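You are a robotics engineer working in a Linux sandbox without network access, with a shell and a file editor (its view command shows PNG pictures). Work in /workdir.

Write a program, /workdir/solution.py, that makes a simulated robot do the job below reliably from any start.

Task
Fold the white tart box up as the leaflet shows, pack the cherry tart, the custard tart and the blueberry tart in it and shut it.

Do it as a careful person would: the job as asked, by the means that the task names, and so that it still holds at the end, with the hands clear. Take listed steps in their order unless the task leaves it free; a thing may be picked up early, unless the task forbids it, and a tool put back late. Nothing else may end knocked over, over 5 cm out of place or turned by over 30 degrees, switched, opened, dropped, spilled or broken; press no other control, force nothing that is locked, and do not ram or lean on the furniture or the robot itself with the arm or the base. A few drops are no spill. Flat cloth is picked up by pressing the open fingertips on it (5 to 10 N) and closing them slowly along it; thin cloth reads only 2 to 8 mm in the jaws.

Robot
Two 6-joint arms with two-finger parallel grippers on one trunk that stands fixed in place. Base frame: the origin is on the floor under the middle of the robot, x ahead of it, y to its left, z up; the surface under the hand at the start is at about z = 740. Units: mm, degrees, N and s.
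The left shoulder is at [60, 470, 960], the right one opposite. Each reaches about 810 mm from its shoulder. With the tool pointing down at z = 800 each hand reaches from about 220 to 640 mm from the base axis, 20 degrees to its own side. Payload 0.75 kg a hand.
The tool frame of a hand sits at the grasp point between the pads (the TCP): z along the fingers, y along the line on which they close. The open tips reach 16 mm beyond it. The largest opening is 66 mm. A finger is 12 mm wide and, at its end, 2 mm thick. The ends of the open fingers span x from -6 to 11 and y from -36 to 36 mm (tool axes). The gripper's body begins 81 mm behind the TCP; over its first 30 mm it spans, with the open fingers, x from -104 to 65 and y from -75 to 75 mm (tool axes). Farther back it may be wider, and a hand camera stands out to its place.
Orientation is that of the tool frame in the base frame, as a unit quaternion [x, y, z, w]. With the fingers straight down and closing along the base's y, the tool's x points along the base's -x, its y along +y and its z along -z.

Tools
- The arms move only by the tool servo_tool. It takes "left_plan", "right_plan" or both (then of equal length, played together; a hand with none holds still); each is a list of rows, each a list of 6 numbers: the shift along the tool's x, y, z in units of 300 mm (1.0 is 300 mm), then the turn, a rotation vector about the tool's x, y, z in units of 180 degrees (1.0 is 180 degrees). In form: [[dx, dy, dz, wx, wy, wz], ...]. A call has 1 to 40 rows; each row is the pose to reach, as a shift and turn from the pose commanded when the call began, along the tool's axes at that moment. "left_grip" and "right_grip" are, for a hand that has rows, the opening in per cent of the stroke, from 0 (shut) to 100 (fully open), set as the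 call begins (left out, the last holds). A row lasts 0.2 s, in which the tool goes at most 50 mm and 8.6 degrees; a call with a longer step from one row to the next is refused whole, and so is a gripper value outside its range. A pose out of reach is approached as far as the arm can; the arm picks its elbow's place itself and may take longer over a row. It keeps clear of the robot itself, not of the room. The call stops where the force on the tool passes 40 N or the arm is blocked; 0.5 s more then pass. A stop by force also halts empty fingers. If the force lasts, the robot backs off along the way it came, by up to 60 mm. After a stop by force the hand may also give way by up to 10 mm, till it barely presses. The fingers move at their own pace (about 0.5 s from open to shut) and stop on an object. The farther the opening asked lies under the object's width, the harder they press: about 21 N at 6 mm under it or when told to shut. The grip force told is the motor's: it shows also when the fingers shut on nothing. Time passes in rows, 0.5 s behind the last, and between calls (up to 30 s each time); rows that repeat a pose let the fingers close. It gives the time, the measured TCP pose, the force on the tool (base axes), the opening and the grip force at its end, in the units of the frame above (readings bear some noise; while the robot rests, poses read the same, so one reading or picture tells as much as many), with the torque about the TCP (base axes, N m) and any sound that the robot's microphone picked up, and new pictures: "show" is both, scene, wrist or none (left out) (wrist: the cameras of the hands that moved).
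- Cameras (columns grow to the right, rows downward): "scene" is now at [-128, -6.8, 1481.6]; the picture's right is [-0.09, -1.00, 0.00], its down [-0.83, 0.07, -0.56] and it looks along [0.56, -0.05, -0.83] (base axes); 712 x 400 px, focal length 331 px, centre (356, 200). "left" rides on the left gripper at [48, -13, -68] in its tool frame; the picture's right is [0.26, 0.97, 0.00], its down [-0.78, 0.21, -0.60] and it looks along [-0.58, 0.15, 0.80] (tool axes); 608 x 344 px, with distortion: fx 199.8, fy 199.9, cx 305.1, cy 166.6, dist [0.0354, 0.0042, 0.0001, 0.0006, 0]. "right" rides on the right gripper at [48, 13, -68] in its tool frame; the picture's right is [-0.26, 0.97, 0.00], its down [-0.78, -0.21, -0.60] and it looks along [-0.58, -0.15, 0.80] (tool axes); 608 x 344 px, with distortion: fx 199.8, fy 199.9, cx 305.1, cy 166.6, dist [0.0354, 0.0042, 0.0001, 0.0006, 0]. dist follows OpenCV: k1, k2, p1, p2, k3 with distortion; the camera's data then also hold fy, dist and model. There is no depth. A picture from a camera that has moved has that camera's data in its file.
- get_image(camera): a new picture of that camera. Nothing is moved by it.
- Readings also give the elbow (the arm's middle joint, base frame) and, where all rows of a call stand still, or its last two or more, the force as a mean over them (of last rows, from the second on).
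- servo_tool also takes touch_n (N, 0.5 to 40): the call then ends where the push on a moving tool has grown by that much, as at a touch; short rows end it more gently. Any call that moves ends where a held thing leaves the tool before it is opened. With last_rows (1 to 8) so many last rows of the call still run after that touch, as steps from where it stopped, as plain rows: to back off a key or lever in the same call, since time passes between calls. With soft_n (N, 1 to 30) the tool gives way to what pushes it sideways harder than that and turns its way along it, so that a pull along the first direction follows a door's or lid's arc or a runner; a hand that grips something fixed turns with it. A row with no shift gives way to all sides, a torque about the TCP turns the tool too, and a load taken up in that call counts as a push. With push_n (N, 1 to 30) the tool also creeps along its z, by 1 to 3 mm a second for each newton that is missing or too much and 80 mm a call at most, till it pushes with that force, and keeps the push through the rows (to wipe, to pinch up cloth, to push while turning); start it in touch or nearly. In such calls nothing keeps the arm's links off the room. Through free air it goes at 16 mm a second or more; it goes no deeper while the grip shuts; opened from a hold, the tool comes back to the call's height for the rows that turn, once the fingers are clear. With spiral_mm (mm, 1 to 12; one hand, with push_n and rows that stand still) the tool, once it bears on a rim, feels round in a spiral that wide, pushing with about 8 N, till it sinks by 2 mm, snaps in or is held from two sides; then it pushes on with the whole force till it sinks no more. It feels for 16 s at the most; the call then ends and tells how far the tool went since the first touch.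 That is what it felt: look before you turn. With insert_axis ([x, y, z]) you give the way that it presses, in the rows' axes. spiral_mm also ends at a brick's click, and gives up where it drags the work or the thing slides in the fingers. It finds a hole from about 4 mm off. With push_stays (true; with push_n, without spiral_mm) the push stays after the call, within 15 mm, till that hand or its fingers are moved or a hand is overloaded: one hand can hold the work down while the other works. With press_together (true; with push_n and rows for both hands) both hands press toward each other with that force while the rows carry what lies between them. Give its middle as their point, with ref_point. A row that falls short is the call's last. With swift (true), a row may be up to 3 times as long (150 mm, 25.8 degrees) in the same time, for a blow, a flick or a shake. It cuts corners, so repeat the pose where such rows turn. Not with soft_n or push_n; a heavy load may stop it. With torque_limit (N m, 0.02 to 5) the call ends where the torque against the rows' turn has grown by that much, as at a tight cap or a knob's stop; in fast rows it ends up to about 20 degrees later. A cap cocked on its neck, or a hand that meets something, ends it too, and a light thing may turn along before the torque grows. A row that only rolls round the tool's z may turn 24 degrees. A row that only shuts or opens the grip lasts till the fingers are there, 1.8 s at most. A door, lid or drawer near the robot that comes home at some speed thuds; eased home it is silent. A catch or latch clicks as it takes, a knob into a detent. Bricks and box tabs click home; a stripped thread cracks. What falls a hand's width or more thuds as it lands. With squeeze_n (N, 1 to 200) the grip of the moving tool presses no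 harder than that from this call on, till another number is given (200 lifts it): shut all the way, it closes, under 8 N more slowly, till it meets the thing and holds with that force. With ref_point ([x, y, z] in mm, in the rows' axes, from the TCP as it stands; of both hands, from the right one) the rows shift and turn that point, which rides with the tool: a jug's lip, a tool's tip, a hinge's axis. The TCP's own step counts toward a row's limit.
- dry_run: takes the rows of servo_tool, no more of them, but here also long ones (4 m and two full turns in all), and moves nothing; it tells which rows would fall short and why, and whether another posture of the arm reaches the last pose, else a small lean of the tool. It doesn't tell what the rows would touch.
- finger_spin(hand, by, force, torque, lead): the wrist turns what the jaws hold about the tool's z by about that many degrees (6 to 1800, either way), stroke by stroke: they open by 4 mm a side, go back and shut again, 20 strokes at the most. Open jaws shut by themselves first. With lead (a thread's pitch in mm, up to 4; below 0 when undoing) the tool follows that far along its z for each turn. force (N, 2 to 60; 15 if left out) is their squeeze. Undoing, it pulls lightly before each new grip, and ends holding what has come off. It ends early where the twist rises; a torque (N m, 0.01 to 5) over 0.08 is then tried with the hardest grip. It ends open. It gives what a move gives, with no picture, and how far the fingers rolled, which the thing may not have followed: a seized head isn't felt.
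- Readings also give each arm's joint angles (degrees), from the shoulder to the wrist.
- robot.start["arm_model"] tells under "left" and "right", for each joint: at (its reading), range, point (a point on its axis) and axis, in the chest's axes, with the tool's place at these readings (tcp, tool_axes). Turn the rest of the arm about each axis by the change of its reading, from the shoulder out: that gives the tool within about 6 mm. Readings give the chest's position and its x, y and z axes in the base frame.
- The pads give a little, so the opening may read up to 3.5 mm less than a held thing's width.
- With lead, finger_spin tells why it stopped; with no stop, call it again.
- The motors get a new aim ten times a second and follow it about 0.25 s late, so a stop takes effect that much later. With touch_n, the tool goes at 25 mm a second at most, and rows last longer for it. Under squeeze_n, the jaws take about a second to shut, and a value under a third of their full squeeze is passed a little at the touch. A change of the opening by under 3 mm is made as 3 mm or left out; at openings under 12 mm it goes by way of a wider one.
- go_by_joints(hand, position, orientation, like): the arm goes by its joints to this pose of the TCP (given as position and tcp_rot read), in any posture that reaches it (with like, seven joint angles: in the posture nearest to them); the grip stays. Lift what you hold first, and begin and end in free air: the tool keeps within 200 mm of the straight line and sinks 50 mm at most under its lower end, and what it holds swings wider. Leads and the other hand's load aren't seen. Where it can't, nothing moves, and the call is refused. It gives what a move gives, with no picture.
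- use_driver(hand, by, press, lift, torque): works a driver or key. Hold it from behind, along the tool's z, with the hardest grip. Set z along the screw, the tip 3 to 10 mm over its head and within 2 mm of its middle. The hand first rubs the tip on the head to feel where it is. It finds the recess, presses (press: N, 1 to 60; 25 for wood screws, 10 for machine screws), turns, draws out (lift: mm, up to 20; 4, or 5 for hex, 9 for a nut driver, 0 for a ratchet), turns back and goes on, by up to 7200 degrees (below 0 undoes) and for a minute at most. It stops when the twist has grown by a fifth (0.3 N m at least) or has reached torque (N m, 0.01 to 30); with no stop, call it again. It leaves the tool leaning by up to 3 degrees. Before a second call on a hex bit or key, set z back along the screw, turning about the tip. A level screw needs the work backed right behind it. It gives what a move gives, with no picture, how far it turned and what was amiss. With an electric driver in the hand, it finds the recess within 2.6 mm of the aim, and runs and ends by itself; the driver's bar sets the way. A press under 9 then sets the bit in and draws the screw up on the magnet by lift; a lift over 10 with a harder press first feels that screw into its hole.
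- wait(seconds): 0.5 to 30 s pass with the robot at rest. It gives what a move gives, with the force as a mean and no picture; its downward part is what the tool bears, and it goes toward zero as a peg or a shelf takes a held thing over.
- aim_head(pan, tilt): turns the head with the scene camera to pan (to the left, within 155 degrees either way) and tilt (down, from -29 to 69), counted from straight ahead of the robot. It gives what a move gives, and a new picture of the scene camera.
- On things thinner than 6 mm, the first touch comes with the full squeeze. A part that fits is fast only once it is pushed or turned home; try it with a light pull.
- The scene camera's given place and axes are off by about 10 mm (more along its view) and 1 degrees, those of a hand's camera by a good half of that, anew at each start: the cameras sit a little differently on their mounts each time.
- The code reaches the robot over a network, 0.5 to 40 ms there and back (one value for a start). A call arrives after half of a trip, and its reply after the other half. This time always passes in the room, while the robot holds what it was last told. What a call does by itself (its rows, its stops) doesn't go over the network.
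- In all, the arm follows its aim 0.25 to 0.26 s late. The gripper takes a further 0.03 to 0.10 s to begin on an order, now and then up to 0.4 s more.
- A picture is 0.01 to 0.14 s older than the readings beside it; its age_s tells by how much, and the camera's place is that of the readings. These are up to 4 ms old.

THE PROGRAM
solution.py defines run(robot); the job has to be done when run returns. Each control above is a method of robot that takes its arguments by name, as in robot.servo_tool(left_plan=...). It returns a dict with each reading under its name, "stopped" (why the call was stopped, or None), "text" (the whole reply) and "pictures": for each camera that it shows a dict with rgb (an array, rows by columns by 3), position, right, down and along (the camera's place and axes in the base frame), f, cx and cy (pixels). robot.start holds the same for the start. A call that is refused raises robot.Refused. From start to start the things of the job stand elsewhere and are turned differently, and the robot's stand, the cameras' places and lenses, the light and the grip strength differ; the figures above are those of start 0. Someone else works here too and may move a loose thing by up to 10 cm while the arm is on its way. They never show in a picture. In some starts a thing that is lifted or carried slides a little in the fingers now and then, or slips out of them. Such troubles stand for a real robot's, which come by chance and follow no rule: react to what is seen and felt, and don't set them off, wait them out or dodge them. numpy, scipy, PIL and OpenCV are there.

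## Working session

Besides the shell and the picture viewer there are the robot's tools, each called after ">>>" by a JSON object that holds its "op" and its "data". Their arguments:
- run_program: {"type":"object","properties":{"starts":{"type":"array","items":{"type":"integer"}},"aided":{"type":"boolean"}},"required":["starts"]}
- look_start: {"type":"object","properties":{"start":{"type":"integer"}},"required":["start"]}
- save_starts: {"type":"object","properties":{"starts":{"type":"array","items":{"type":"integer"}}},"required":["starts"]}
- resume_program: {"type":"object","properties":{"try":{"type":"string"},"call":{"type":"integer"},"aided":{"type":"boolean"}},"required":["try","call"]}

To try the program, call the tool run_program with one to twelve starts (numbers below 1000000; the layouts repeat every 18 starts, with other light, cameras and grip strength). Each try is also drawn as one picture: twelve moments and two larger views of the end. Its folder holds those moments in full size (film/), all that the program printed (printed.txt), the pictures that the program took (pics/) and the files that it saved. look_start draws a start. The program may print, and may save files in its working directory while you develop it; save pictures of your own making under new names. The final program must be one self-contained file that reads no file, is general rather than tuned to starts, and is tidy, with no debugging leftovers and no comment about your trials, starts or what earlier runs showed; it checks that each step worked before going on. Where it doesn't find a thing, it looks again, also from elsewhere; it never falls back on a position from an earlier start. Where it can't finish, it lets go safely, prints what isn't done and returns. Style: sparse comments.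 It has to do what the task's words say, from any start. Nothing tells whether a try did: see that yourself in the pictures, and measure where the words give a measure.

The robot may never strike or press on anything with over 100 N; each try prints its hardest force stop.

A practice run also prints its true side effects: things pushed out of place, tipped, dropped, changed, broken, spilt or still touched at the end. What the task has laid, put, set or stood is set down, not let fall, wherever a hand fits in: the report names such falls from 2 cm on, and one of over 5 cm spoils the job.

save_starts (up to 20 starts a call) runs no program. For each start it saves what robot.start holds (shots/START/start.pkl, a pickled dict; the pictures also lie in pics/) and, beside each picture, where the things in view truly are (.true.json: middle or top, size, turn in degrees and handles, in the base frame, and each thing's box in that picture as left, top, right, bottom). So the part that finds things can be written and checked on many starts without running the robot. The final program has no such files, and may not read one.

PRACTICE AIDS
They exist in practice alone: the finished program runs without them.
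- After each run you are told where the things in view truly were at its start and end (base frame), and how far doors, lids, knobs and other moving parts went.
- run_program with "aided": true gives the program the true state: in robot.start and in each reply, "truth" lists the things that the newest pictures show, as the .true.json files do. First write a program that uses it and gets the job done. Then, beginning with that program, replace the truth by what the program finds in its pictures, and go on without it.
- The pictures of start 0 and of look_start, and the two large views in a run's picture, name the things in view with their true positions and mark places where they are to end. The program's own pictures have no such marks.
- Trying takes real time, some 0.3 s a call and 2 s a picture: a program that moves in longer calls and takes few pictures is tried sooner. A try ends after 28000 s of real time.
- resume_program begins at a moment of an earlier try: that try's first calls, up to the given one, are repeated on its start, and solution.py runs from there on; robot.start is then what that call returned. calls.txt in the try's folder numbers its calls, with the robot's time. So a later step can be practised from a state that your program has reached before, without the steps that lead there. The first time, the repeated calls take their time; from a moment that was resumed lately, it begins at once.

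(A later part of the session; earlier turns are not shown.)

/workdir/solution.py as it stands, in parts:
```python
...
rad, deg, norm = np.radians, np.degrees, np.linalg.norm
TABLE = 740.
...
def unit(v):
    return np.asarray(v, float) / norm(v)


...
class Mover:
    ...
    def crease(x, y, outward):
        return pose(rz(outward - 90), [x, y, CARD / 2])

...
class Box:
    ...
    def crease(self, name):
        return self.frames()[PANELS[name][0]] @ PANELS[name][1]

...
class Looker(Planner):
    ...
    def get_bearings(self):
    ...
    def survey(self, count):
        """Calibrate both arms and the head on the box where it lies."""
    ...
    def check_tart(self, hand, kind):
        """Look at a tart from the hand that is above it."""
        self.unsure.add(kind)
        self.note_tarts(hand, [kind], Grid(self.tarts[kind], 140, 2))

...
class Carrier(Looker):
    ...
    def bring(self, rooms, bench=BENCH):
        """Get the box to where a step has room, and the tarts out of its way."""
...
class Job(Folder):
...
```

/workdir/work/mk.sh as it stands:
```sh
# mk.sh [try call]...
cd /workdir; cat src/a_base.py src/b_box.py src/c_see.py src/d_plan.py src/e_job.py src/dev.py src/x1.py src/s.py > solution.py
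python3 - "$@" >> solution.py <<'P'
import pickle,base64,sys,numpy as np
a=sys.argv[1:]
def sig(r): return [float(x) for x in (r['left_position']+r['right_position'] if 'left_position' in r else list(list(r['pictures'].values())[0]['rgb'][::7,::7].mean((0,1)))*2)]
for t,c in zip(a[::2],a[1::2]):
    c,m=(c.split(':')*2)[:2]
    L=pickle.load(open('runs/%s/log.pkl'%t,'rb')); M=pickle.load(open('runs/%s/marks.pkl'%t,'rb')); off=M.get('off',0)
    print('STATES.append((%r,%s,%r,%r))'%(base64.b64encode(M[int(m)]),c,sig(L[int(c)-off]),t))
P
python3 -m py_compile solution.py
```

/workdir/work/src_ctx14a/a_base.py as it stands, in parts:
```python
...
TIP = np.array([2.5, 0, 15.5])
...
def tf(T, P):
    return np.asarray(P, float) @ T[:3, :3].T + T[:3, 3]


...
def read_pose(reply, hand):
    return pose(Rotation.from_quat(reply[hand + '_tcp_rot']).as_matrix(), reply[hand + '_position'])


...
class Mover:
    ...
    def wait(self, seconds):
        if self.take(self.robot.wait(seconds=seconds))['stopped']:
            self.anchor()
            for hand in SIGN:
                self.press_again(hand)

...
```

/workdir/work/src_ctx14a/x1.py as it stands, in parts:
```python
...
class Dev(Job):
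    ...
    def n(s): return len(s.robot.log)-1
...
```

View /tmp/m.png

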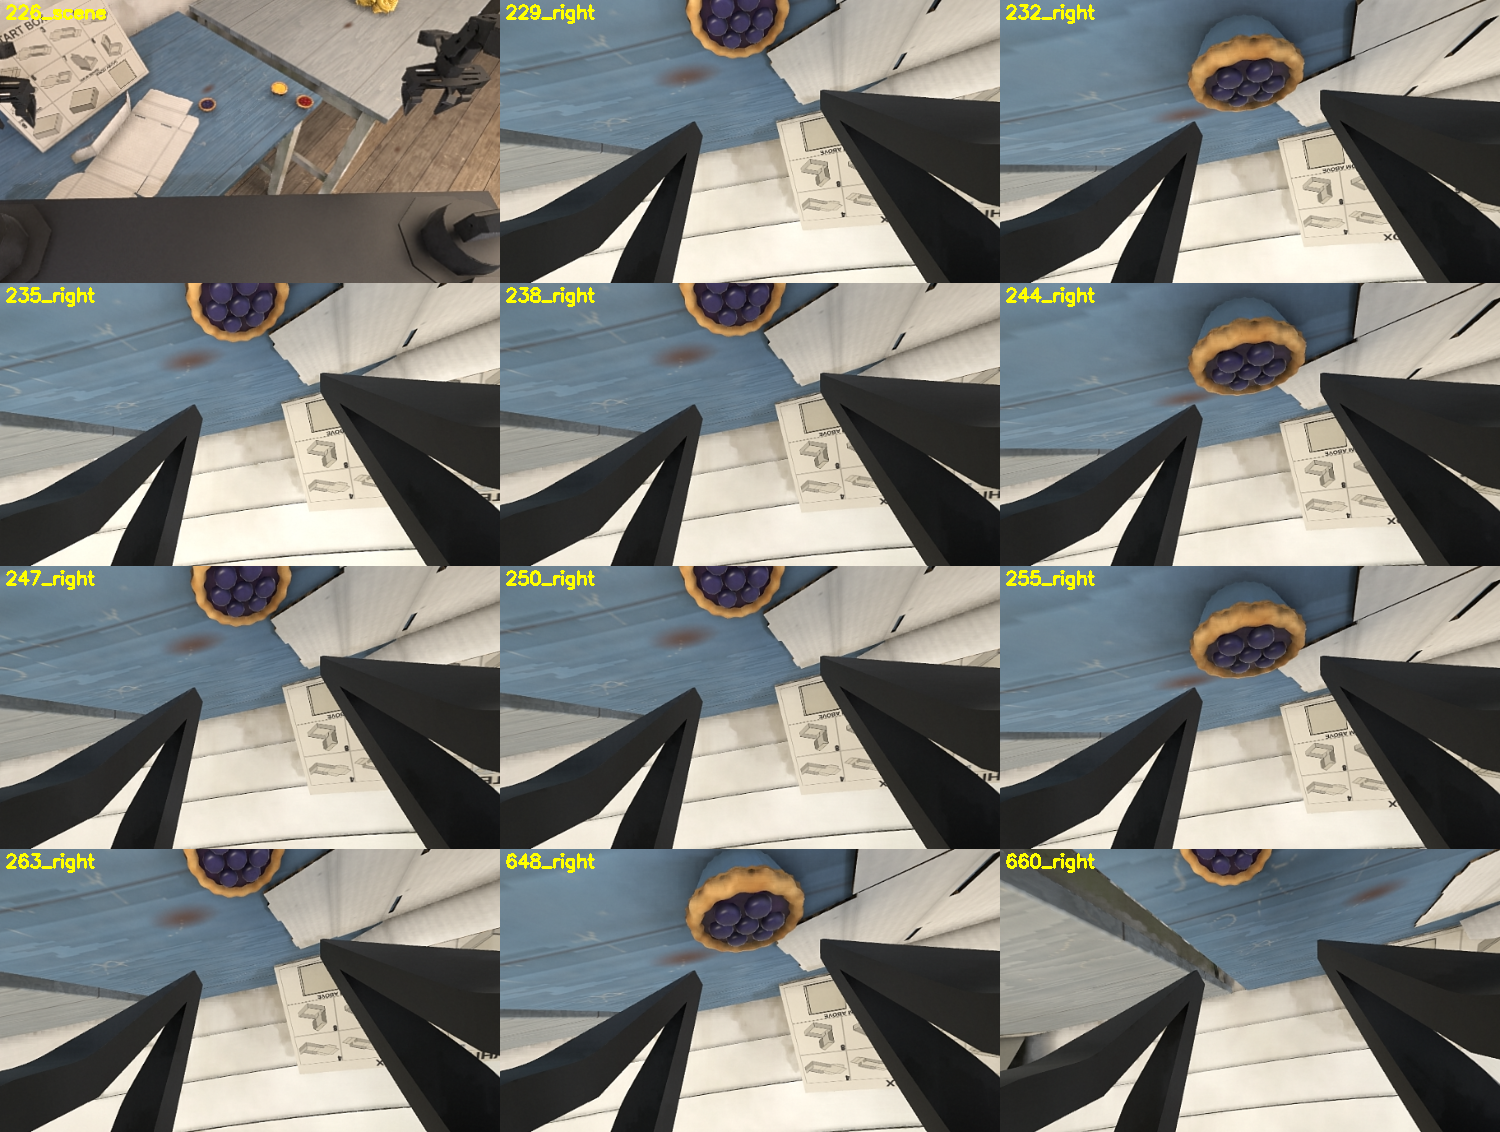

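```bash
cd /workdir && cat > src/s.py <<'E'
def chk(s,hand,kind):
    a=s.tarts[kind].copy(); Job.check_tart(s,hand,kind); e=s.robot.log[-1]; T={t['name']:t for t in e.get('truth',[])}.get(kind+' tart')
    ray=unit(np.r_[a,TABLE+18]-e['camera'][:3,3])
    print('   chk',s.n(),kind[:2],hand[0],'was',a,'d',s.tarts[kind]-a,'err',s.tarts[kind]-T['centre'][:2] if T else None,'elev %.0f'%deg(np.arcsin(-ray[2])),'perp %.1f'%norm(np.cross(np.r_[s.tarts[kind]-a,0],ray)),'unsure'*(kind in s.unsure))
Dev.check_tart=chk
def script(s):
    s.get_bearings()
    s.crease('far side', 84)
    s.bring(s.bench_rooms)
    if s.surveys < 2:
        s.survey(6)
    s.crease('near side', 84)
E
bash work/mk.sh && echo ok
```

```text
ok
```

>>> {"op": "run_program", "data": {"starts": [138,144,126], "aided": true}}

```text
start 138: the program ran to its end; ended at 516 s after 311 calls; force stops 0; side effects: none; picture: runs/090_start138/film.png
truly, at the start (base frame, mm): white tart box middle [417.0, -8.0, 741.0], turned -3.0 degrees; cherry tart middle [585.0, -252.0, 751.0], turned 57.0 degrees; white tart box inside top [417.0, -6.0, 743.0], turned -3.0 degrees; custard tart middle [325.0, -323.0, 751.0], turned -54.0 degrees; blueberry tart middle [498.0, -298.0, 751.0], turned -8.0 degrees; white tart box left side middle [307.0, -2.0, 741.0], turned to -0.0 degrees (shut 90.0, open 0.0); white tart box left front ear middle [301.0, -117.0, 741.0], turned to -0.0 degrees (shut 90.0, open 0.0); white tart box left back ear middle [313.0, 113.0, 741.0], turned to 0.0 degrees (shut 90.0, open 0.0); white tart box front wall middle [412.0, -123.0, 741.0], turned to -0.0 degrees (shut 90.0, open 0.0); white tart box back wall middle [423.0, 108.0, 741.0], turned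 to -0.0 degrees (shut 90.0, open 0.0); white tart box wall top middle [410.0, -153.0, 741.0], turned to -0.0 degrees (shut 90.0, open 0.0); white tart box inner wall middle [409.0, -182.0, 741.0], turned to -0.0 degrees (shut 90.0, open 0.0); white tart box right side middle [528.0, -13.0, 741.0], turned to -0.0 degrees (shut 90.0, open 0.0); white tart box left lid wing middle [329.0, 227.0, 741.0], turned to 0.0 degrees (shut 90.0, open 0.0); white tart box right front ear middle [522.0, -128.0, 741.0], turned to -0.0 degrees (shut 90.0, open 0.0); white tart box right back ear middle [533.0, 102.0, 741.0], turned to 0.0 degrees (shut 90.0, open 0.0)
truly, at the end (base frame, mm): white tart box middle [393.0, 31.0, 741.0], turned -6.0 degrees; cherry tart middle [585.0, -252.0, 751.0], turned 57.0 degrees; white tart box inside top [393.0, 32.0, 743.0], turned -6.0 degrees; custard tart middle [325.0, -323.0, 751.0], turned -54.0 degrees; blueberry tart middle [498.0, -298.0, 751.0], turned -8.0 degrees; white tart box left side middle [311.0, 39.0, 768.0], turned to 93.4 degrees (shut 90.0, open 0.0); white tart box left back ear middle [305.0, 150.0, 769.0], turned to -35.7 degrees (shut 90.0, open 0.0); white tart box back wall middle [404.0, 146.0, 742.0], turned to 0.0 degrees (shut 90.0, open 0.0); white tart box left front ear middle [283.0, -68.0, 769.0], turned to -35.7 degrees (shut 90.0, open 0.0); white tart box right side middle [475.0, 23.0, 768.0], turned to 93.4 degrees (shut 90.0, open 0.0); white tart box left lid wing middle [316.0, 269.0, 742.0], turned to 0.0 degrees (shut 90.0, open 0.0); white tart box front wall middle [381.0, -84.0, 742.0], turned to 0.3 degrees (shut 90.0, open 0.0); white tart box right back ear middle [504.0, 129.0, 769.0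], turned to -38.2 degrees (shut 90.0, open 0.0); white tart box lid middle [415.0, 256.0, 741.0], turned to -0.0 degrees (shut 90.0, open 0.0); white tart box wall top middle [378.0, -114.0, 742.0], turned to -0.0 degrees (shut 90.0, open 0.0); white tart box right front ear middle [482.0, -87.0, 769.0], turned to -38.2 degrees (shut 90.0, open 0.0)
truly, parts that move: white tart box left side turns from 90 (shut) to 0 (open) degrees: -0 at the start, -0 to 157 on the way, 93.4 at the end; white tart box left front ear turns from 90 (shut) to 0 (open) degrees: -0 at the start, -65.7 to 0.1 on the way, -35.7 at the end; white tart box left back ear turns from 90 (shut) to 0 (open) degrees: 0 at the start, -65.6 to 0 on the way, -35.7 at the end; white tart box front wall turns from 90 (shut) to 0 (open) degrees: -0 at the start, -0 to 0.3 on the way, 0.3 at the end; white tart box back wall turns from 90 (shut) to 0 (open) degrees: -0 at the start, -0 to 0.3 on the way, 0 at the end; white tart box wall top turns from 90 (shut) to 0 (open) degrees: -0 at the start, -0 to -0 on the way, -0 at the end; white tart box inner wall turns from 90 (shut) to 0 (open) degrees: -0 at the start, -0 to -0 on the way, -0 at the end; white tart box right side turns from 90 (shut) to 0 (open) degrees: -0 at the start, -0 to 158.3 on the way, 93.4 at the end
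  survey 6 (424.9 -19.8 -93.5) 
  sight rejected left 12
  sight rejected left 26
# 29 (417 -8 -93) err [  6.5 -11.5  -0.6] sh0.94
  sight rejected right 42
# 49 (417 -8 -93) err [-0.5  4.2  0.1] sh0.93
# 52 (417 -8 -93) err [2.9 6.4 0.6] sh0.93
  tarts off 53 {'ch': array([6., 7.]), 'cu': array([6., 6.]), 'bl': array([7., 6.])}
== 53 fold the far side t106
  tarts off 54 {'ch': array([6., 7.]), 'cu': array([6., 6.]), 'bl': array([7., 6.])}
  drag 54 to (400 38 -92)
# 94 (396 25 -94) fs=4 ffe=0 fbe=0 err [3.  5.8 0.5] sh0.93
# 117 (392 27 -93) fs=35 ffe=0 fbe=0 err [2.3 5.4 0.5] sh0.93 SAW fbe=-7/0
# 121 (392 27 -93) err [2.7 5.7 0.6] sh0.91 SAW fbe=-6/0
# 143 (391 28 -94) fs=87 ffe=-13 fbe=-13 err [2.7 5.7 0.4] sh0.87
# 167 (390 29 -94) fs=94 ffe=-38 fbe=-38 err [2.8 5.8 0.4] sh0.86
  survey 168 (392.4 35.1 -93.2) fs=93 ffe=-38 fbe=-38
== 206 fold the near side t448
  NOTE 223 stopped in row 4 (left hand): the held thing left the tool
# 235 (391 31 -94) ns=23 nfe=0 nbe=0 err [2.7 5.5 0.3] sh0.91
  NOTE 253 stopped in row 2 (left hand): the held thing left the tool
# 263 (394 30 -95) ns=44 nfe=0 nbe=0 err [2.7 5.1 0.5] sh0.92
# 286 (394 30 -95) ns=88 nfe=-22 nbe=-17 err [2.5 5.  0.6] sh0.83
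# 310 (393 31 -96) ns=93 nfe=-36 nbe=-36 err [2.5 5.4 0.5] sh0.77
calls 311 real 672

start 144: the program ran to its end; ended at 613 s after 372 calls; force stops 0; side effects: none; picture: runs/090_start144/film.png
truly, at the start (base frame, mm): white tart box middle [405.0, 266.0, 741.0], turned 67.0 degrees; cherry tart middle [355.0, 37.0, 751.0], turned 77.0 degrees; white tart box inside top [404.0, 267.0, 743.0], turned 67.0 degrees; custard tart middle [522.0, -59.0, 751.0], turned 163.0 degrees; blueberry tart middle [615.0, 45.0, 751.0], turned -29.0 degrees; leaflet middle [589.0, 468.0, 873.0], turned -38.0 degrees; white tart box right side middle [449.0, 368.0, 741.0], turned to -0.0 degrees (shut 90.0, open 0.0); white tart box right back ear middle [343.0, 413.0, 741.0], turned to 0.0 degrees (shut 90.0, open 0.0); white tart box left front ear middle [467.0, 119.0, 741.0], turned to -0.0 degrees (shut 90.0, open 0.0); white tart box right front ear middle [555.0, 322.0, 741.0], turned to -0.0 degrees (shut 90.0, open 0.0); white tart box left side middle [361.0, 165.0, 741.0], turned to -0.0 degrees (shut 90.0, open 0.0); white tart box back wall middle [299.0, 312.0, 741.0], turned to -0.0 degrees (shut 90.0, open 0.0); white tart box front wall middle [512.0, 220.0, 741.0], turned to -0.0 degrees (shut 90.0, open 0.0); white tart box wall top middle [539.0, 209.0, 741.0], turned to -0.0 degrees (shut 90.0, open 0.0); white tart box right lid wing middle [234.0, 449.0, 741.0], turned to 0.0 degrees (shut 90.0, open 0.0); white tart box inner wall middle [566.0, 197.0, 741.0], turned to -0.0 degrees (shut 90.0, open 0.0)
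truly, at the end (base frame, mm): white tart box middle [433.0, 35.0, 742.0], turned 20.0 degrees; cherry tart middle [528.0, -253.0, 751.0], turned 37.0 degrees; white tart box inside top [433.0, 36.0, 743.0], turned 20.0 degrees; custard tart middle [595.0, -181.0, 751.0], turned 150.0 degrees; blueberry tart middle [593.0, -245.0, 751.0], turned -68.0 degrees; white tart box left side middle [356.0, 7.0, 768.0], turned to 94.3 degrees (shut 90.0, open 0.0); white tart box left back ear middle [302.0, 103.0, 769.0], turned to -38.9 degrees (shut 90.0, open 0.0); white tart box back wall middle [394.0, 144.0, 741.0], turned to -0.0 degrees (shut 90.0, open 0.0); white tart box left front ear middle [375.0, -101.0, 769.0], turned to -38.9 degrees (shut 90.0, open 0.0); white tart box right side middle [513.0, 63.0, 768.0], turned to 89.3 degrees (shut 90.0, open 0.0); white tart box left lid wing middle [261.0, 217.0, 742.0], turned to 0.0 degrees (shut 90.0, open 0.0); white tart box front wall middle [472.0, -74.0, 742.0], turned to 0.2 degrees (shut 90.0, open 0.0); white tart box right back ear middle [492.0, 172.0, 768.0], turned to -35.9 degrees (shut 90.0, open 0.0); white tart box lid middle [357.0, 248.0, 741.0], turned to -0.0 degrees (shut 90.0, open 0.0); white tart box wall top middle [482.0, -102.0, 742.0], turned to -0.0 degrees (shut 90.0, open 0.0); white tart box right front ear middle [566.0, -34.0, 768.0], turned to -35.9 degrees (shut 90.0, open 0.0)
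truly, parts that move: white tart box right side turns from 90 (shut) to 0 (open) degrees: -0 at the start, -0 to 157.3 on the way, 89.3 at the end; white tart box right back ear turns from 90 (shut) to 0 (open) degrees: 0 at the start, -66.7 to 0 on the way, -35.9 at the end; white tart box left front ear turns from 90 (shut) to 0 (open) degrees: -0 at the start, -70.6 to 0.2 on the way, -38.9 at the end; white tart box right front ear turns from 90 (shut) to 0 (open) degrees: -0 at the start, -66.7 to -0 on the way, -35.9 at the end; white tart box left side turns from 90 (shut) to 0 (open) degrees: -0 at the start, -0 to 158.5 on the way, 94.3 at the end; white tart box back wall turns from 90 (shut) to 0 (open) degrees: -0 at the start, -0.1 to 0.2 on the way, -0 at the end; white tart box front wall turns from 90 (shut) to 0 (open) degrees: -0 at the start, -0 to 0.2 on the way, 0.2 at the end; white tart box wall top turns from 90 (shut) to 0 (open) degrees: -0 at the start, -0 to -0 on the way, -0 at the end
 l was [615.   31.5] d [1.5 0. ] err [  1.5 -13.5] elev 29 perp 1.0 
  carry 117 blueberry left [615.  31.] -> [560.  55.] slants [42, 42]
   chk 127 bl l was [560.  55.] d [0. 0.] err [ -1. -12.] elev 52 perp 0.0 unsure
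  tarts off 130 {'cu': array([ 0., -8.]), 'ch': array([ 2., -7.]), 'bl': array([  2., -11.])}
# 151 (404 265 -23) fs=93 ffe=-36 fbe=-36 err [ 4.3 -8.2 -0.8] sh0.71
  tarts off 155 {'cu': array([ 0., -8.]), 'ch': array([ 2., -7.]), 'bl': array([  2., -11.])}
   chk 159 cu r was [522.5 -67.5] d [-2.5  0.5] err [-2. -8.] elev 76 perp 2.5 
   chk 164 cu r was [520. -67.] d [-2.  0.] err [-4. -8.] elev 71 perp 1.9 
  carry 164 custard right [520. -67.] -> [ 590. -190.] slants [8, 8]
   chk 175 cu r was [ 590. -190.] d [-1.5  0. ] err [-6.5 -9. ] elev 79 perp 1.5 
  tarts off 178 {'ch': array([ 2., -7.]), 'bl': array([  2., -11.]), 'cu': array([-6., -9.])}
   chk 181 ch r was [357.5  30. ] d [-4.  4.] err [-1.5 -3. ] elev 67 perp 5.7 
   chk 186 ch r was [353.5  34. ] d [2. 0.] err [ 0.5 -3. ] elev 59 perp 1.9 
  carry 186 cherry right [354.  34.] -> [ 525. -260.] slants [8, 8]
   chk 198 ch r was [ 525. -260.] d [-2.  0.] err [-5. -7.] elev 70 perp 1.9 
  tarts off 201 {'bl': array([  2., -11.]), 'cu': array([-6., -9.]), 'ch': array([-5., -7.])}
   chk 204 bl l was [562.5  56. ] d [-2.  0.] err [ -0.5 -11. ] elev 58 perp 1.8 
   chk 209 bl l was [560.5  56. ] d [1.5 0. ] err [  1. -11.] elev 46 perp 1.2 
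  carry 209 blueberry left [560.  56.] -> [470.  30.] slants [24, 24]
   chk 221 bl l was [470.  30.] d [-2. -2.] err [  0. -10.] elev 61 perp 2.8 
  tarts off 224 {'cu': array([-6., -9.]), 'ch': array([-5., -7.]), 'bl': array([  0., -10.])}
   chk 227 bl r was [468.  28.] d [0. 4.] err [ 0. -6.] elev 57 perp 3.7 
   chk 232 bl r was [468.  32.] d [2. 0.] err [ 2. -6.] elev 43 perp 1.7 
  carry 232 blueberry right [468.  32.] -> [ 590. -255.] slants [24, 24]
   chk 244 bl r was [ 590. -255.] d [0. 2.] err [-3. -8.] elev 62 perp 2.0 
  tarts off 247 {'cu': array([-6., -9.]), 'ch': array([-5., -7.]), 'bl': array([-3., -8.])}
  slide 247 to (435 20 -70)
# 259 (436 29 -69) err [ 0.2 -8.2 -0.8] sh0.80
  survey 260 (436.0 20.8 -69.8) fs=90 ffe=-36 fbe=-36
# 299 (436 29 -69) err [ 1.  -5.6 -1.1] sh0.92
== 299 fold the near side t631
# 321 (436 32 -70) ns=33 nfe=0 nbe=0 err [ 1.9 -6.5 -1. ] sh0.85
# 347 (434 33 -70) ns=88 nfe=-19 nbe=-18 err [ 1.6 -6.6 -0.9] sh0.83
# 371 (433 35 -70) ns=94 nfe=-39 nbe=-39 err [ 2.  -6.7 -1. ] sh0.82
calls 372 real 776

start 126: the program ran to its end; ended at 702 s after 417 calls; force stops 0; side effects: none; picture: runs/090_start126/film.png
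truly, at the start (base frame, mm): white tart box middle [405.0, 266.0, 741.0], turned 67.0 degrees; cherry tart middle [355.0, 38.0, 751.0], turned 77.0 degrees; white tart box inside top [404.0, 267.0, 743.0], turned 67.0 degrees; custard tart middle [522.0, -59.0, 751.0], turned 163.0 degrees; blueberry tart middle [615.0, 45.0, 751.0], turned -29.0 degrees; leaflet middle [589.0, 468.0, 873.0], turned -38.0 degrees; white tart box right side middle [449.0, 368.0, 741.0], turned to -0.0 degrees (shut 90.0, open 0.0); white tart box right back ear middle [343.0, 413.0, 741.0], turned to 0.0 degrees (shut 90.0, open 0.0); white tart box right front ear middle [555.0, 322.0, 741.0], turned to -0.0 degrees (shut 90.0, open 0.0); white tart box back wall middle [299.0, 312.0, 741.0], turned to -0.0 degrees (shut 90.0, open 0.0); white tart box front wall middle [511.0, 221.0, 741.0], turned to -0.0 degrees (shut 90.0, open 0.0); white tart box wall top middle [539.0, 209.0, 741.0], turned to -0.0 degrees (shut 90.0, open 0.0); white tart box right lid wing middle [234.0, 449.0, 741.0], turned to 0.0 degrees (shut 90.0, open 0.0); white tart box inner wall middle [566.0, 197.0, 741.0], turned to -0.0 degrees (shut 90.0, open 0.0); white tart box left side middle [361.0, 165.0, 741.0], turned to -0.0 degrees (shut 90.0, open 0.0); white tart box lid middle [197.0, 356.0, 741.0], turned to 0.0 degrees (shut 90.0, open 0.0)
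truly, at the end (base frame, mm): white tart box middle [412.0, 10.0, 742.0], turned 8.0 degrees; cherry tart middle [530.0, -254.0, 751.0], turned 42.0 degrees; white tart box inside top [412.0, 12.0, 743.0], turned 8.0 degrees; custard tart middle [589.0, -182.0, 751.0], turned 152.0 degrees; blueberry tart middle [561.0, -41.0, 751.0], turned -61.0 degrees; white tart box left back ear middle [299.0, 106.0, 769.0], turned to -36.0 degrees (shut 90.0, open 0.0); white tart box left side middle [330.0, -1.0, 768.0], turned to 93.3 degrees (shut 90.0, open 0.0); white tart box back wall middle [397.0, 125.0, 742.0], turned to 0.0 degrees (shut 90.0, open 0.0); white tart box left front ear middle [327.0, -111.0, 769.0], turned to -36.0 degrees (shut 90.0, open 0.0); white tart box left lid wing middle [283.0, 225.0, 742.0], turned to 0.1 degrees (shut 90.0, open 0.0); white tart box right side middle [495.0, 21.0, 768.0], turned to 89.8 degrees (shut 90.0, open 0.0); white tart box lid middle [382.0, 234.0, 741.0], turned to -0.0 degrees (shut 90.0, open 0.0); white tart box right back ear middle [499.0, 131.0, 768.0], turned to -38.3 degrees (shut 90.0, open 0.0); white tart box front wall middle [427.0, -105.0, 742.0], turned to 0.2 degrees (shut 90.0, open 0.0); white tart box wall top middle [431.0, -134.0, 742.0], turned to -0.0 degrees (shut 90.0, open 0.0); white tart box right front ear middle [527.0, -84.0, 768.0], turned to -38.2 degrees (shut 90.0, open 0.0)
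truly, parts that move: white tart box right side turns from 90 (shut) to 0 (open) degrees: -0 at the start, -0 to 158.4 on the way, 89.8 at the end; white tart box right back ear turns from 90 (shut) to 0 (open) degrees: 0 at the start, -70.2 to 0 on the way, -38.3 at the end; white tart box right front ear turns from 90 (shut) to 0 (open) degrees: -0 at the start, -70.2 to -0 on the way, -38.2 at the end; white tart box back wall turns from 90 (shut) to 0 (open) degrees: -0 at the start, -0.4 to 0.5 on the way, 0 at the end; white tart box front wall turns from 90 (shut) to 0 (open) degrees: -0 at the start, -0 to 0.2 on the way, 0.2 at the end; white tart box wall top turns from 90 (shut) to 0 (open) degrees: -0 at the start, -0 to -0 on the way, -0 at the end; white tart box right lid wing turns from 90 (shut) to 0 (open) degrees: 0 at the start, 0 to 0.1 on the way, 0.1 at the end; white tart box inner wall turns from 90 (shut) to 0 (open) degrees: -0 at the start, -0 to -0 on the way, -0 at the end
  tarts off 171 {'cu': array([ 2., -8.]), 'ch': array([ 2., -7.]), 'bl': array([  4., -12.])}
   chk 174 cu r was [524.  -67.5] d [0. 2.] err [ 2.  -6.5] elev 63 perp 1.9 
   chk 178 cu r was [524.  -65.5] d [0. 0.] err [ 2.  -6.5] elev 51 perp 0.0 
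  carry 178 custard right [524. -66.] -> [ 590. -190.] slants [16, 16]
   chk 188 cu r was [ 590. -190.] d [0. 0.] err [ 1. -8.] elev 65 perp 0.0 
  tarts off 191 {'ch': array([ 2., -7.]), 'bl': array([  4., -12.]), 'cu': array([ 1., -8.])}
   chk 194 ch r was [357.5  31. ] d [-2.   5.5] err [ 0.5 -1.5] elev 67 perp 5.8 
   chk 199 ch r was [355.5  36.5] d [ 2. -2.] err [ 2.5 -3.5] elev 57 perp 2.8 
  carry 199 cherry right [356.  36.] -> [ 530. -260.] slants [8, 8]
   chk 208 ch r was [ 530. -260.] d [0.  1.5] err [ 0.  -4.5] elev 69 perp 1.5 
  tarts off 211 {'bl': array([  4., -12.]), 'cu': array([ 1., -8.]), 'ch': array([ 0., -4.])}
   chk 214 bl l was [559.5  52. ] d [-2.  2.] err [  2.5 -10. ] elev 57 perp 2.4 
   chk 219 bl l was [557.5  54. ] d [ 1.5 -1.5] err [  4.  -11.5] elev 46 perp 1.6 
  carry 219 blueberry left [558.  54.] -> [470.  30.] slants [24, 24]
   chk 228 bl l was [470.  30.] d [-2.  2.] err [  2. -10.] elev 61 perp 2.5 
  tarts off 231 {'cu': array([ 1., -8.]), 'ch': array([ 0., -4.]), 'bl': array([  2., -10.])}
set the blueberry tart aside: a hand finds no room for its work
make room: the tarts are in the way
  tarts off 233 {'cu': array([ 1., -8.]), 'ch': array([ 0., -4.]), 'bl': array([  2., -10.])}
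   chk 236 bl r was [468.  32.] d [0. 4.] err [ 2. -6.] elev 57 perp 3.7 
   chk 241 bl r was [468.  36.] d [ 0.  -0.5] err [ 2.  -6.5] elev 45 perp 0.4 
  carry 241 blueberry right [468.  36.] -> [560. -50.] slants [24, 24]
   chk 253 bl r was [560. -50.] d [3.5 2. ] err [ 2.5 -7. ] elev 61 perp 3.5 
  tarts off 256 {'cu': array([ 1., -8.]), 'ch': array([ 0., -4.]), 'bl': array([ 2., -7.])}
  slide 256 to (395 -45 -76)
# 267 (393 -39 -75) err [ 1.4 -6.8 -0.9] sh0.70
  tarts off 271 {'cu': array([ 1., -8.]), 'ch': array([ 0., -4.]), 'bl': array([ 2., -7.])}
  slide 271 to (415 0 -82)
  survey 282 (416.3 -0.5 -81.5) fs=90 ffe=-39 fbe=-38
  sight rejected right 314
== 320 fold the near side t714
# 343 (413 8 -81) ns=5 nfe=0 nbe=0 err [ 2.3 -6.2 -0.9] sh0.73
# 368 (415 9 -82) ns=33 nfe=0 nbe=0 err [ 2.  -6.2 -1. ] sh0.74
# 393 (413 10 -82) ns=86 nfe=-11 nbe=-11 err [ 1.3 -6.1 -0.9] sh0.61
# 416 (412 10 -82) ns=93 nfe=-36 nbe=-36 err [ 0.9 -6.2 -1. ] sh0.64 SAW nfe=-40/-36
calls 417 real 912
```

```bash
cd /workdir && cat src/a_base.py src/b_box.py > solution.py && cat >> solution.py <<'E'

np.set_printoptions(precision=1, suppress=True, linewidth=200)
def run(robot):
    s=robot.start
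    print(s['text'][:900])
    def show(r):
        T=read_pose(r,'left'); w=r['left_gripper_width']
        print('tips',tf(T,[TIP+[0,w/2,0],TIP-[0,w/2,0]]).ravel(),'z axis',T[:3,2]*100,'F',r['left_force'],'q',r['left_joint angles'])
    show(s)
    r=robot.get_image(camera='left'); r=robot.get_image(camera='scene')
    for t in r['truth']:
        if t['name'] in('white tart box','white tart box left side','white tart box left back ear'): print({k:t[k] for k in t if k in('name','centre','now','pivot','turn')})
    show(robot.wait(seconds=1))
E
```

```text
(no output)
```

>>> {"op": "resume_program", "data": {"try": "089_start138", "call": 340, "aided": true}}

```text
start 138: the program ran to its end; ended at 557 s after 3 calls; force stops 2, the hardest at 52 N; side effects: tart box left side is still touched; picture: runs/091_start138/film.png
truly, at the start (base frame, mm): white tart box middle [417.0, -8.0, 741.0], turned -3.0 degrees; cherry tart middle [585.0, -252.0, 751.0], turned 57.0 degrees; white tart box inside top [417.0, -6.0, 743.0], turned -3.0 degrees; custard tart middle [325.0, -323.0, 751.0], turned -54.0 degrees; blueberry tart middle [498.0, -298.0, 751.0], turned -8.0 degrees; white tart box left side middle [307.0, -2.0, 741.0], turned to -0.0 degrees (shut 90.0, open 0.0); white tart box left front ear middle [301.0, -117.0, 741.0], turned to -0.0 degrees (shut 90.0, open 0.0); white tart box left back ear middle [313.0, 113.0, 741.0], turned to 0.0 degrees (shut 90.0, open 0.0); white tart box front wall middle [412.0, -123.0, 741.0], turned to -0.0 degrees (shut 90.0, open 0.0); white tart box back wall middle [423.0, 108.0, 741.0], turned to -0.0 degrees (shut 90.0, open 0.0); white tart box wall top middle [410.0, -153.0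, 741.0], turned to -0.0 degrees (shut 90.0, open 0.0); white tart box inner wall middle [409.0, -182.0, 741.0], turned to -0.0 degrees (shut 90.0, open 0.0); white tart box right side middle [528.0, -13.0, 741.0], turned to -0.0 degrees (shut 90.0, open 0.0); white tart box left lid wing middle [329.0, 227.0, 741.0], turned to 0.0 degrees (shut 90.0, open 0.0); white tart box right front ear middle [522.0, -128.0, 741.0], turned to -0.0 degrees (shut 90.0, open 0.0); white tart box right back ear middle [533.0, 102.0, 741.0], turned to 0.0 degrees (shut 90.0, open 0.0)
truly, at the end (base frame, mm): white tart box middle [419.0, 54.0, 742.0], turned -7.0 degrees; cherry tart middle [585.0, -252.0, 751.0], turned 57.0 degrees; white tart box inside top [419.0, 56.0, 743.0], turned -7.0 degrees; custard tart middle [325.0, -323.0, 751.0], turned -54.0 degrees; blueberry tart middle [498.0, -298.0, 751.0], turned -8.0 degrees; white tart box left back ear middle [324.0, 182.0, 749.0], turned to 1.3 degrees (shut 90.0, open 0.0); white tart box left side middle [310.0, 68.0, 748.0], turned to 15.2 degrees (shut 90.0, open 0.0); white tart box back wall middle [433.0, 169.0, 742.0], turned to 0.0 degrees (shut 90.0, open 0.0); white tart box left lid wing middle [347.0, 295.0, 742.0], turned to 1.0 degrees (shut 90.0, open 0.0); white tart box lid middle [446.0, 279.0, 742.0], turned to -0.0 degrees (shut 90.0, open 0.0); white tart box left front ear middle [296.0, -46.0, 749.0], turned to 0.2 degrees (shut 90.0, open 0.0); white tart box right side middle [500.0, 44.0, 768.0], turned to 93.6 degrees (shut 90.0, open 0.0); white tart box right back ear middle [532.0, 149.0, 769.0], turned to -39.9 degrees (shut 90.0, open 0.0); white tart box front wall middle [404.0,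 -61.0, 742.0], turned to 0.5 degrees (shut 90.0, open 0.0); white tart box wall top middle [401.0, -90.0, 742.0], turned to 1.0 degrees (shut 90.0, open 0.0); white tart box right lid wing middle [546.0, 270.0, 742.0], turned to 0.6 degrees (shut 90.0, open 0.0)
truly, parts that move: white tart box left side turns from 90 (shut) to 0 (open) degrees: -0 at the start, -0.1 to 54.6 on the way, 15.2 at the end; white tart box left front ear turns from 90 (shut) to 0 (open) degrees: -0 at the start, -0 to 0.5 on the way, 0.2 at the end; white tart box left back ear turns from 90 (shut) to 0 (open) degrees: 0 at the start, 0 to 1.3 on the way, 1.3 at the end; white tart box front wall turns from 90 (shut) to 0 (open) degrees: -0 at the start, -0 to 3.4 on the way, 0.5 at the end; white tart box back wall turns from 90 (shut) to 0 (open) degrees: -0 at the start, -3.7 to 0.9 on the way, 0 at the end; white tart box wall top turns from 90 (shut) to 0 (open) degrees: -0 at the start, -0 to 1.2 on the way, 1 at the end; white tart box inner wall turns from 90 (shut) to 0 (open) degrees: -0 at the start, -0 to 0.8 on the way, 0.8 at the end; white tart box right side turns from 90 (shut) to 0 (open) degrees: -0 at the start, -0 to 159.7 on the way, 93.6 at the end
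clock: 555.2
left_position: [306.4, 146.7, 760.1]
left_tcp_rot: [0.709, -0.703, 0.043, 0.039]
left_force: [-0.7, 0.8, 6.0]
left_wrist_torque: [-0.08, -0.31, 0.01]
left_gripper_width: 65.8
left_finger_force: 0.1
left_joint angles: [50.8, 29.4, 0.0, 111.8, 7.2, 33.6, 135.4]
left_elbow: [186.2, 316.0, 1192.2]
right_position: [290.6, -446.8, 958.7]
right_tcp_rot: [-0.027, 0.999, -0.013, -0.032]
right_force: [-0.4, -0.1, -1.4]
right_wrist_torque: [0.02, -0.09, -0.02]
right_gripper_width: 66.1
right_finger_force: 0.1
right_joint angles: [6.7, -17.9, 0.0, 128.6, -1.2, 73.2, 4.0]
right_elbow: [24.9, -474.1, 1264.2]
left joints allow a turn about the tool's z of: [310.0, -40.0]
chest position: [0.1, -0.1, 959.9]
chest axes: [[1.0, 0.0, 0.0001], [0.0, 1.0, 0.0], [-0.0001, 0.0, 1.0]]
head pan, tilt: [0.0, 55.9]
stops so far: 2, the hardest at 52 N
stopped in row 11 (left hand): the force on the too
tips [273.6 142.1 744.8 339.4 142.7 745.2] z axis [  0.6 -11.6 -99.3] F [-0.7, 0.8, 6.0] q [50.8, 29.4, 0.0, 111.8, 7.2, 33.6, 135.4]
{'name': 'white tart box', 'centre': [419.0, 54.0, 742.0]}
{'name': 'white tart box left back ear', 'centre': [324.0, 182.0, 747.0], 'pivot': [320.0, 153.0, 747.0], 'now': 1.3}
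{'name': 'white tart box left side', 'centre': [310.0, 68.0, 747.0], 'pivot': [336.0, 64.0, 741.0], 'now': 11.1}
tips [273.1 142.3 745.7 339.2 143.1 745.9] z axis [  0.5 -11.7 -99.3] F [1.1, -1.9, 0.7] q [50.7, 29.3, 0.0, 111.8, 7.2, 33.8, 135.5]
```

```bash
cd /workdir && ls runs/091_start138/pics | head; python - <<'E'
import cv2,glob,numpy as np
fs=sorted(glob.glob('runs/091_start138/pics/*.png'))
print(fs)
l=[f for f in fs if 'left' in f][-1]; s=[f for f in fs if 'scene' in f][-1]
a=cv2.resize(cv2.imread(l),None,fx=1.6,fy=1.6,interpolation=cv2.INTER_CUBIC)
b=cv2.resize(cv2.imread(s)[140:250,260:420],(800,550),interpolation=cv2.INTER_CUBIC)
cv2.imwrite('/tmp/m.png',np.hstack([a[:550],b]))
E
```

```text
385_left.json
385_left.png
386_scene.json
386_scene.png
['runs/091_start138/pics/385_left.png', 'runs/091_start138/pics/386_scene.png']
```

View /tmp/m.png

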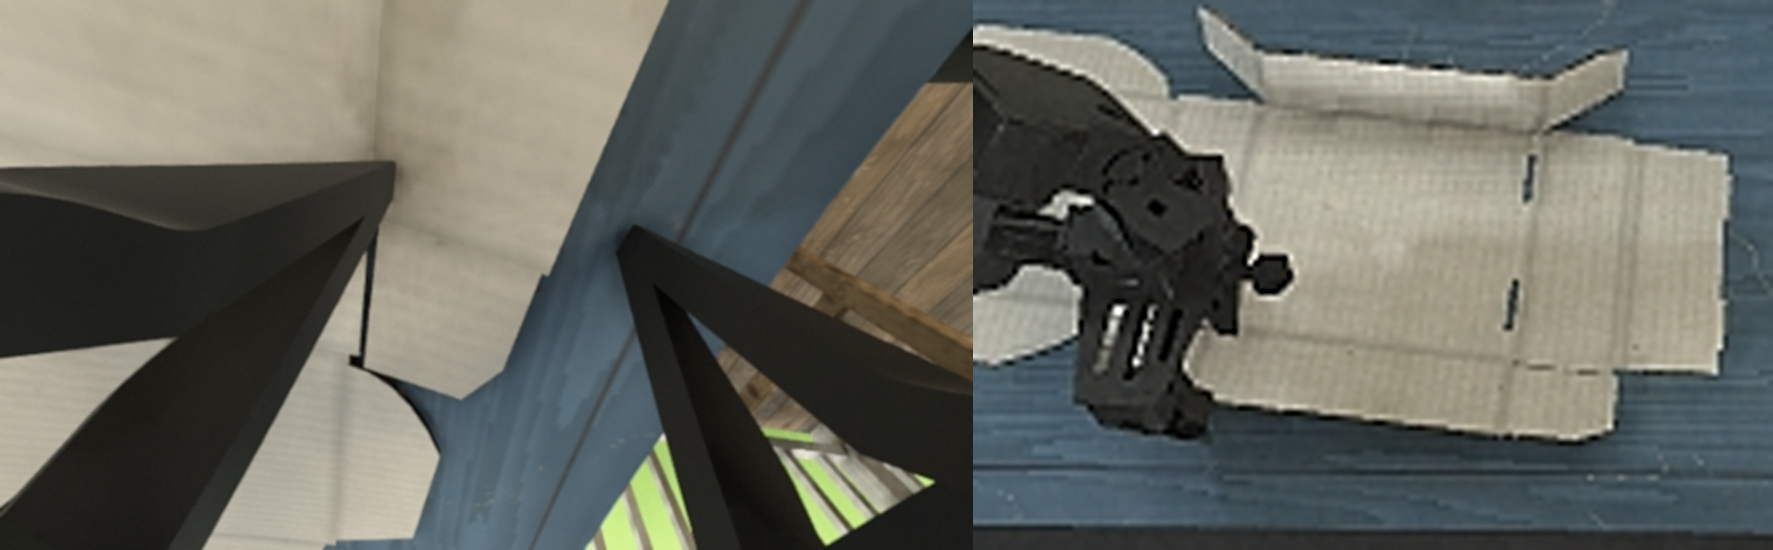

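```bash
cd /workdir && cat work/hd.py; cat runs/089_start138/pics/014_left.json | head -40; ls shots | head -30
```

```text
import pickle,json,glob,sys,time
for f in ('a_base','b_box','c_see','dev'): exec(compile(open('/workdir/src/%s.py'%f).read(),f,'exec'))
def draw(view,box,crop=None,sc=3,reach=2):
    im=view.lens['rgb'][:,:,::-1].copy(); e=Edges(view,box,reach); off,w=e.nearest(); u=view.project(e.points)
    if crop is None:
        a=np.clip(u.min(0)-15,0,None).astype(int); b=(u.max(0)+15).astype(int); crop=(a[0],a[1],b[0],b[1])
    im=cv2.resize(im[crop[1]:crop[3],crop[0]:crop[2]],None,fx=sc,fy=sc,interpolation=cv2.INTER_CUBIC)
    for p,o,ww,ol in zip(u,off,w,e.outline):
        cv2.circle(im,tuple(np.int32(((p-crop[:2]+.5)*sc-.5)*16)),16,((0,160,0) if ol else (255,0,255)) if ww>0 and abs(o)<1 else (0,0,255),-1,cv2.LINE_AA,4)
    return im
def sheet(ims,n,name='work/a.png'):
    h=max(i.shape[0] for i in ims); w=max(i.shape[1] for i in ims)
    ims=[cv2.copyMakeBorder(i,0,h-i.shape[0],0,w-i.shape[1],0) for i in ims]; ims+=[ims[0]*0]*(-len(ims)%n)
    cv2.imwrite(name,np.vstack([np.hstack(ims[j:j+n]) for j in range(0,len(ims),n)]))
def shot(k):
    st=pickle.load(open(f'shots/{k}/start.pkl','rb'))
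    th=[t for f in glob.glob(f'shots/{k}/pics/*.true.json') for t in json.load(open(f))['things']]
    b=Box(np.eye(4)); T=true_box(th,b); return st,b,T
{"position": [452.3, 112.1, 939.4], "right": [0.2151, -0.9108, 0.3525], "down": [-0.878, -0.0223, 0.4782], "along": [-0.4276, -0.4123, -0.8044], "f": 199.8, "cx": 305.1, "cy": 166.6, "fy": 199.9, "dist": [0.0354, 0.0042, 0.0001, 0.0006, 0], "model": "radial", "age_s": 0.124}0
1
10
11
12
13
14
15
16
17
2
3
4
5
6
7
8
9
```

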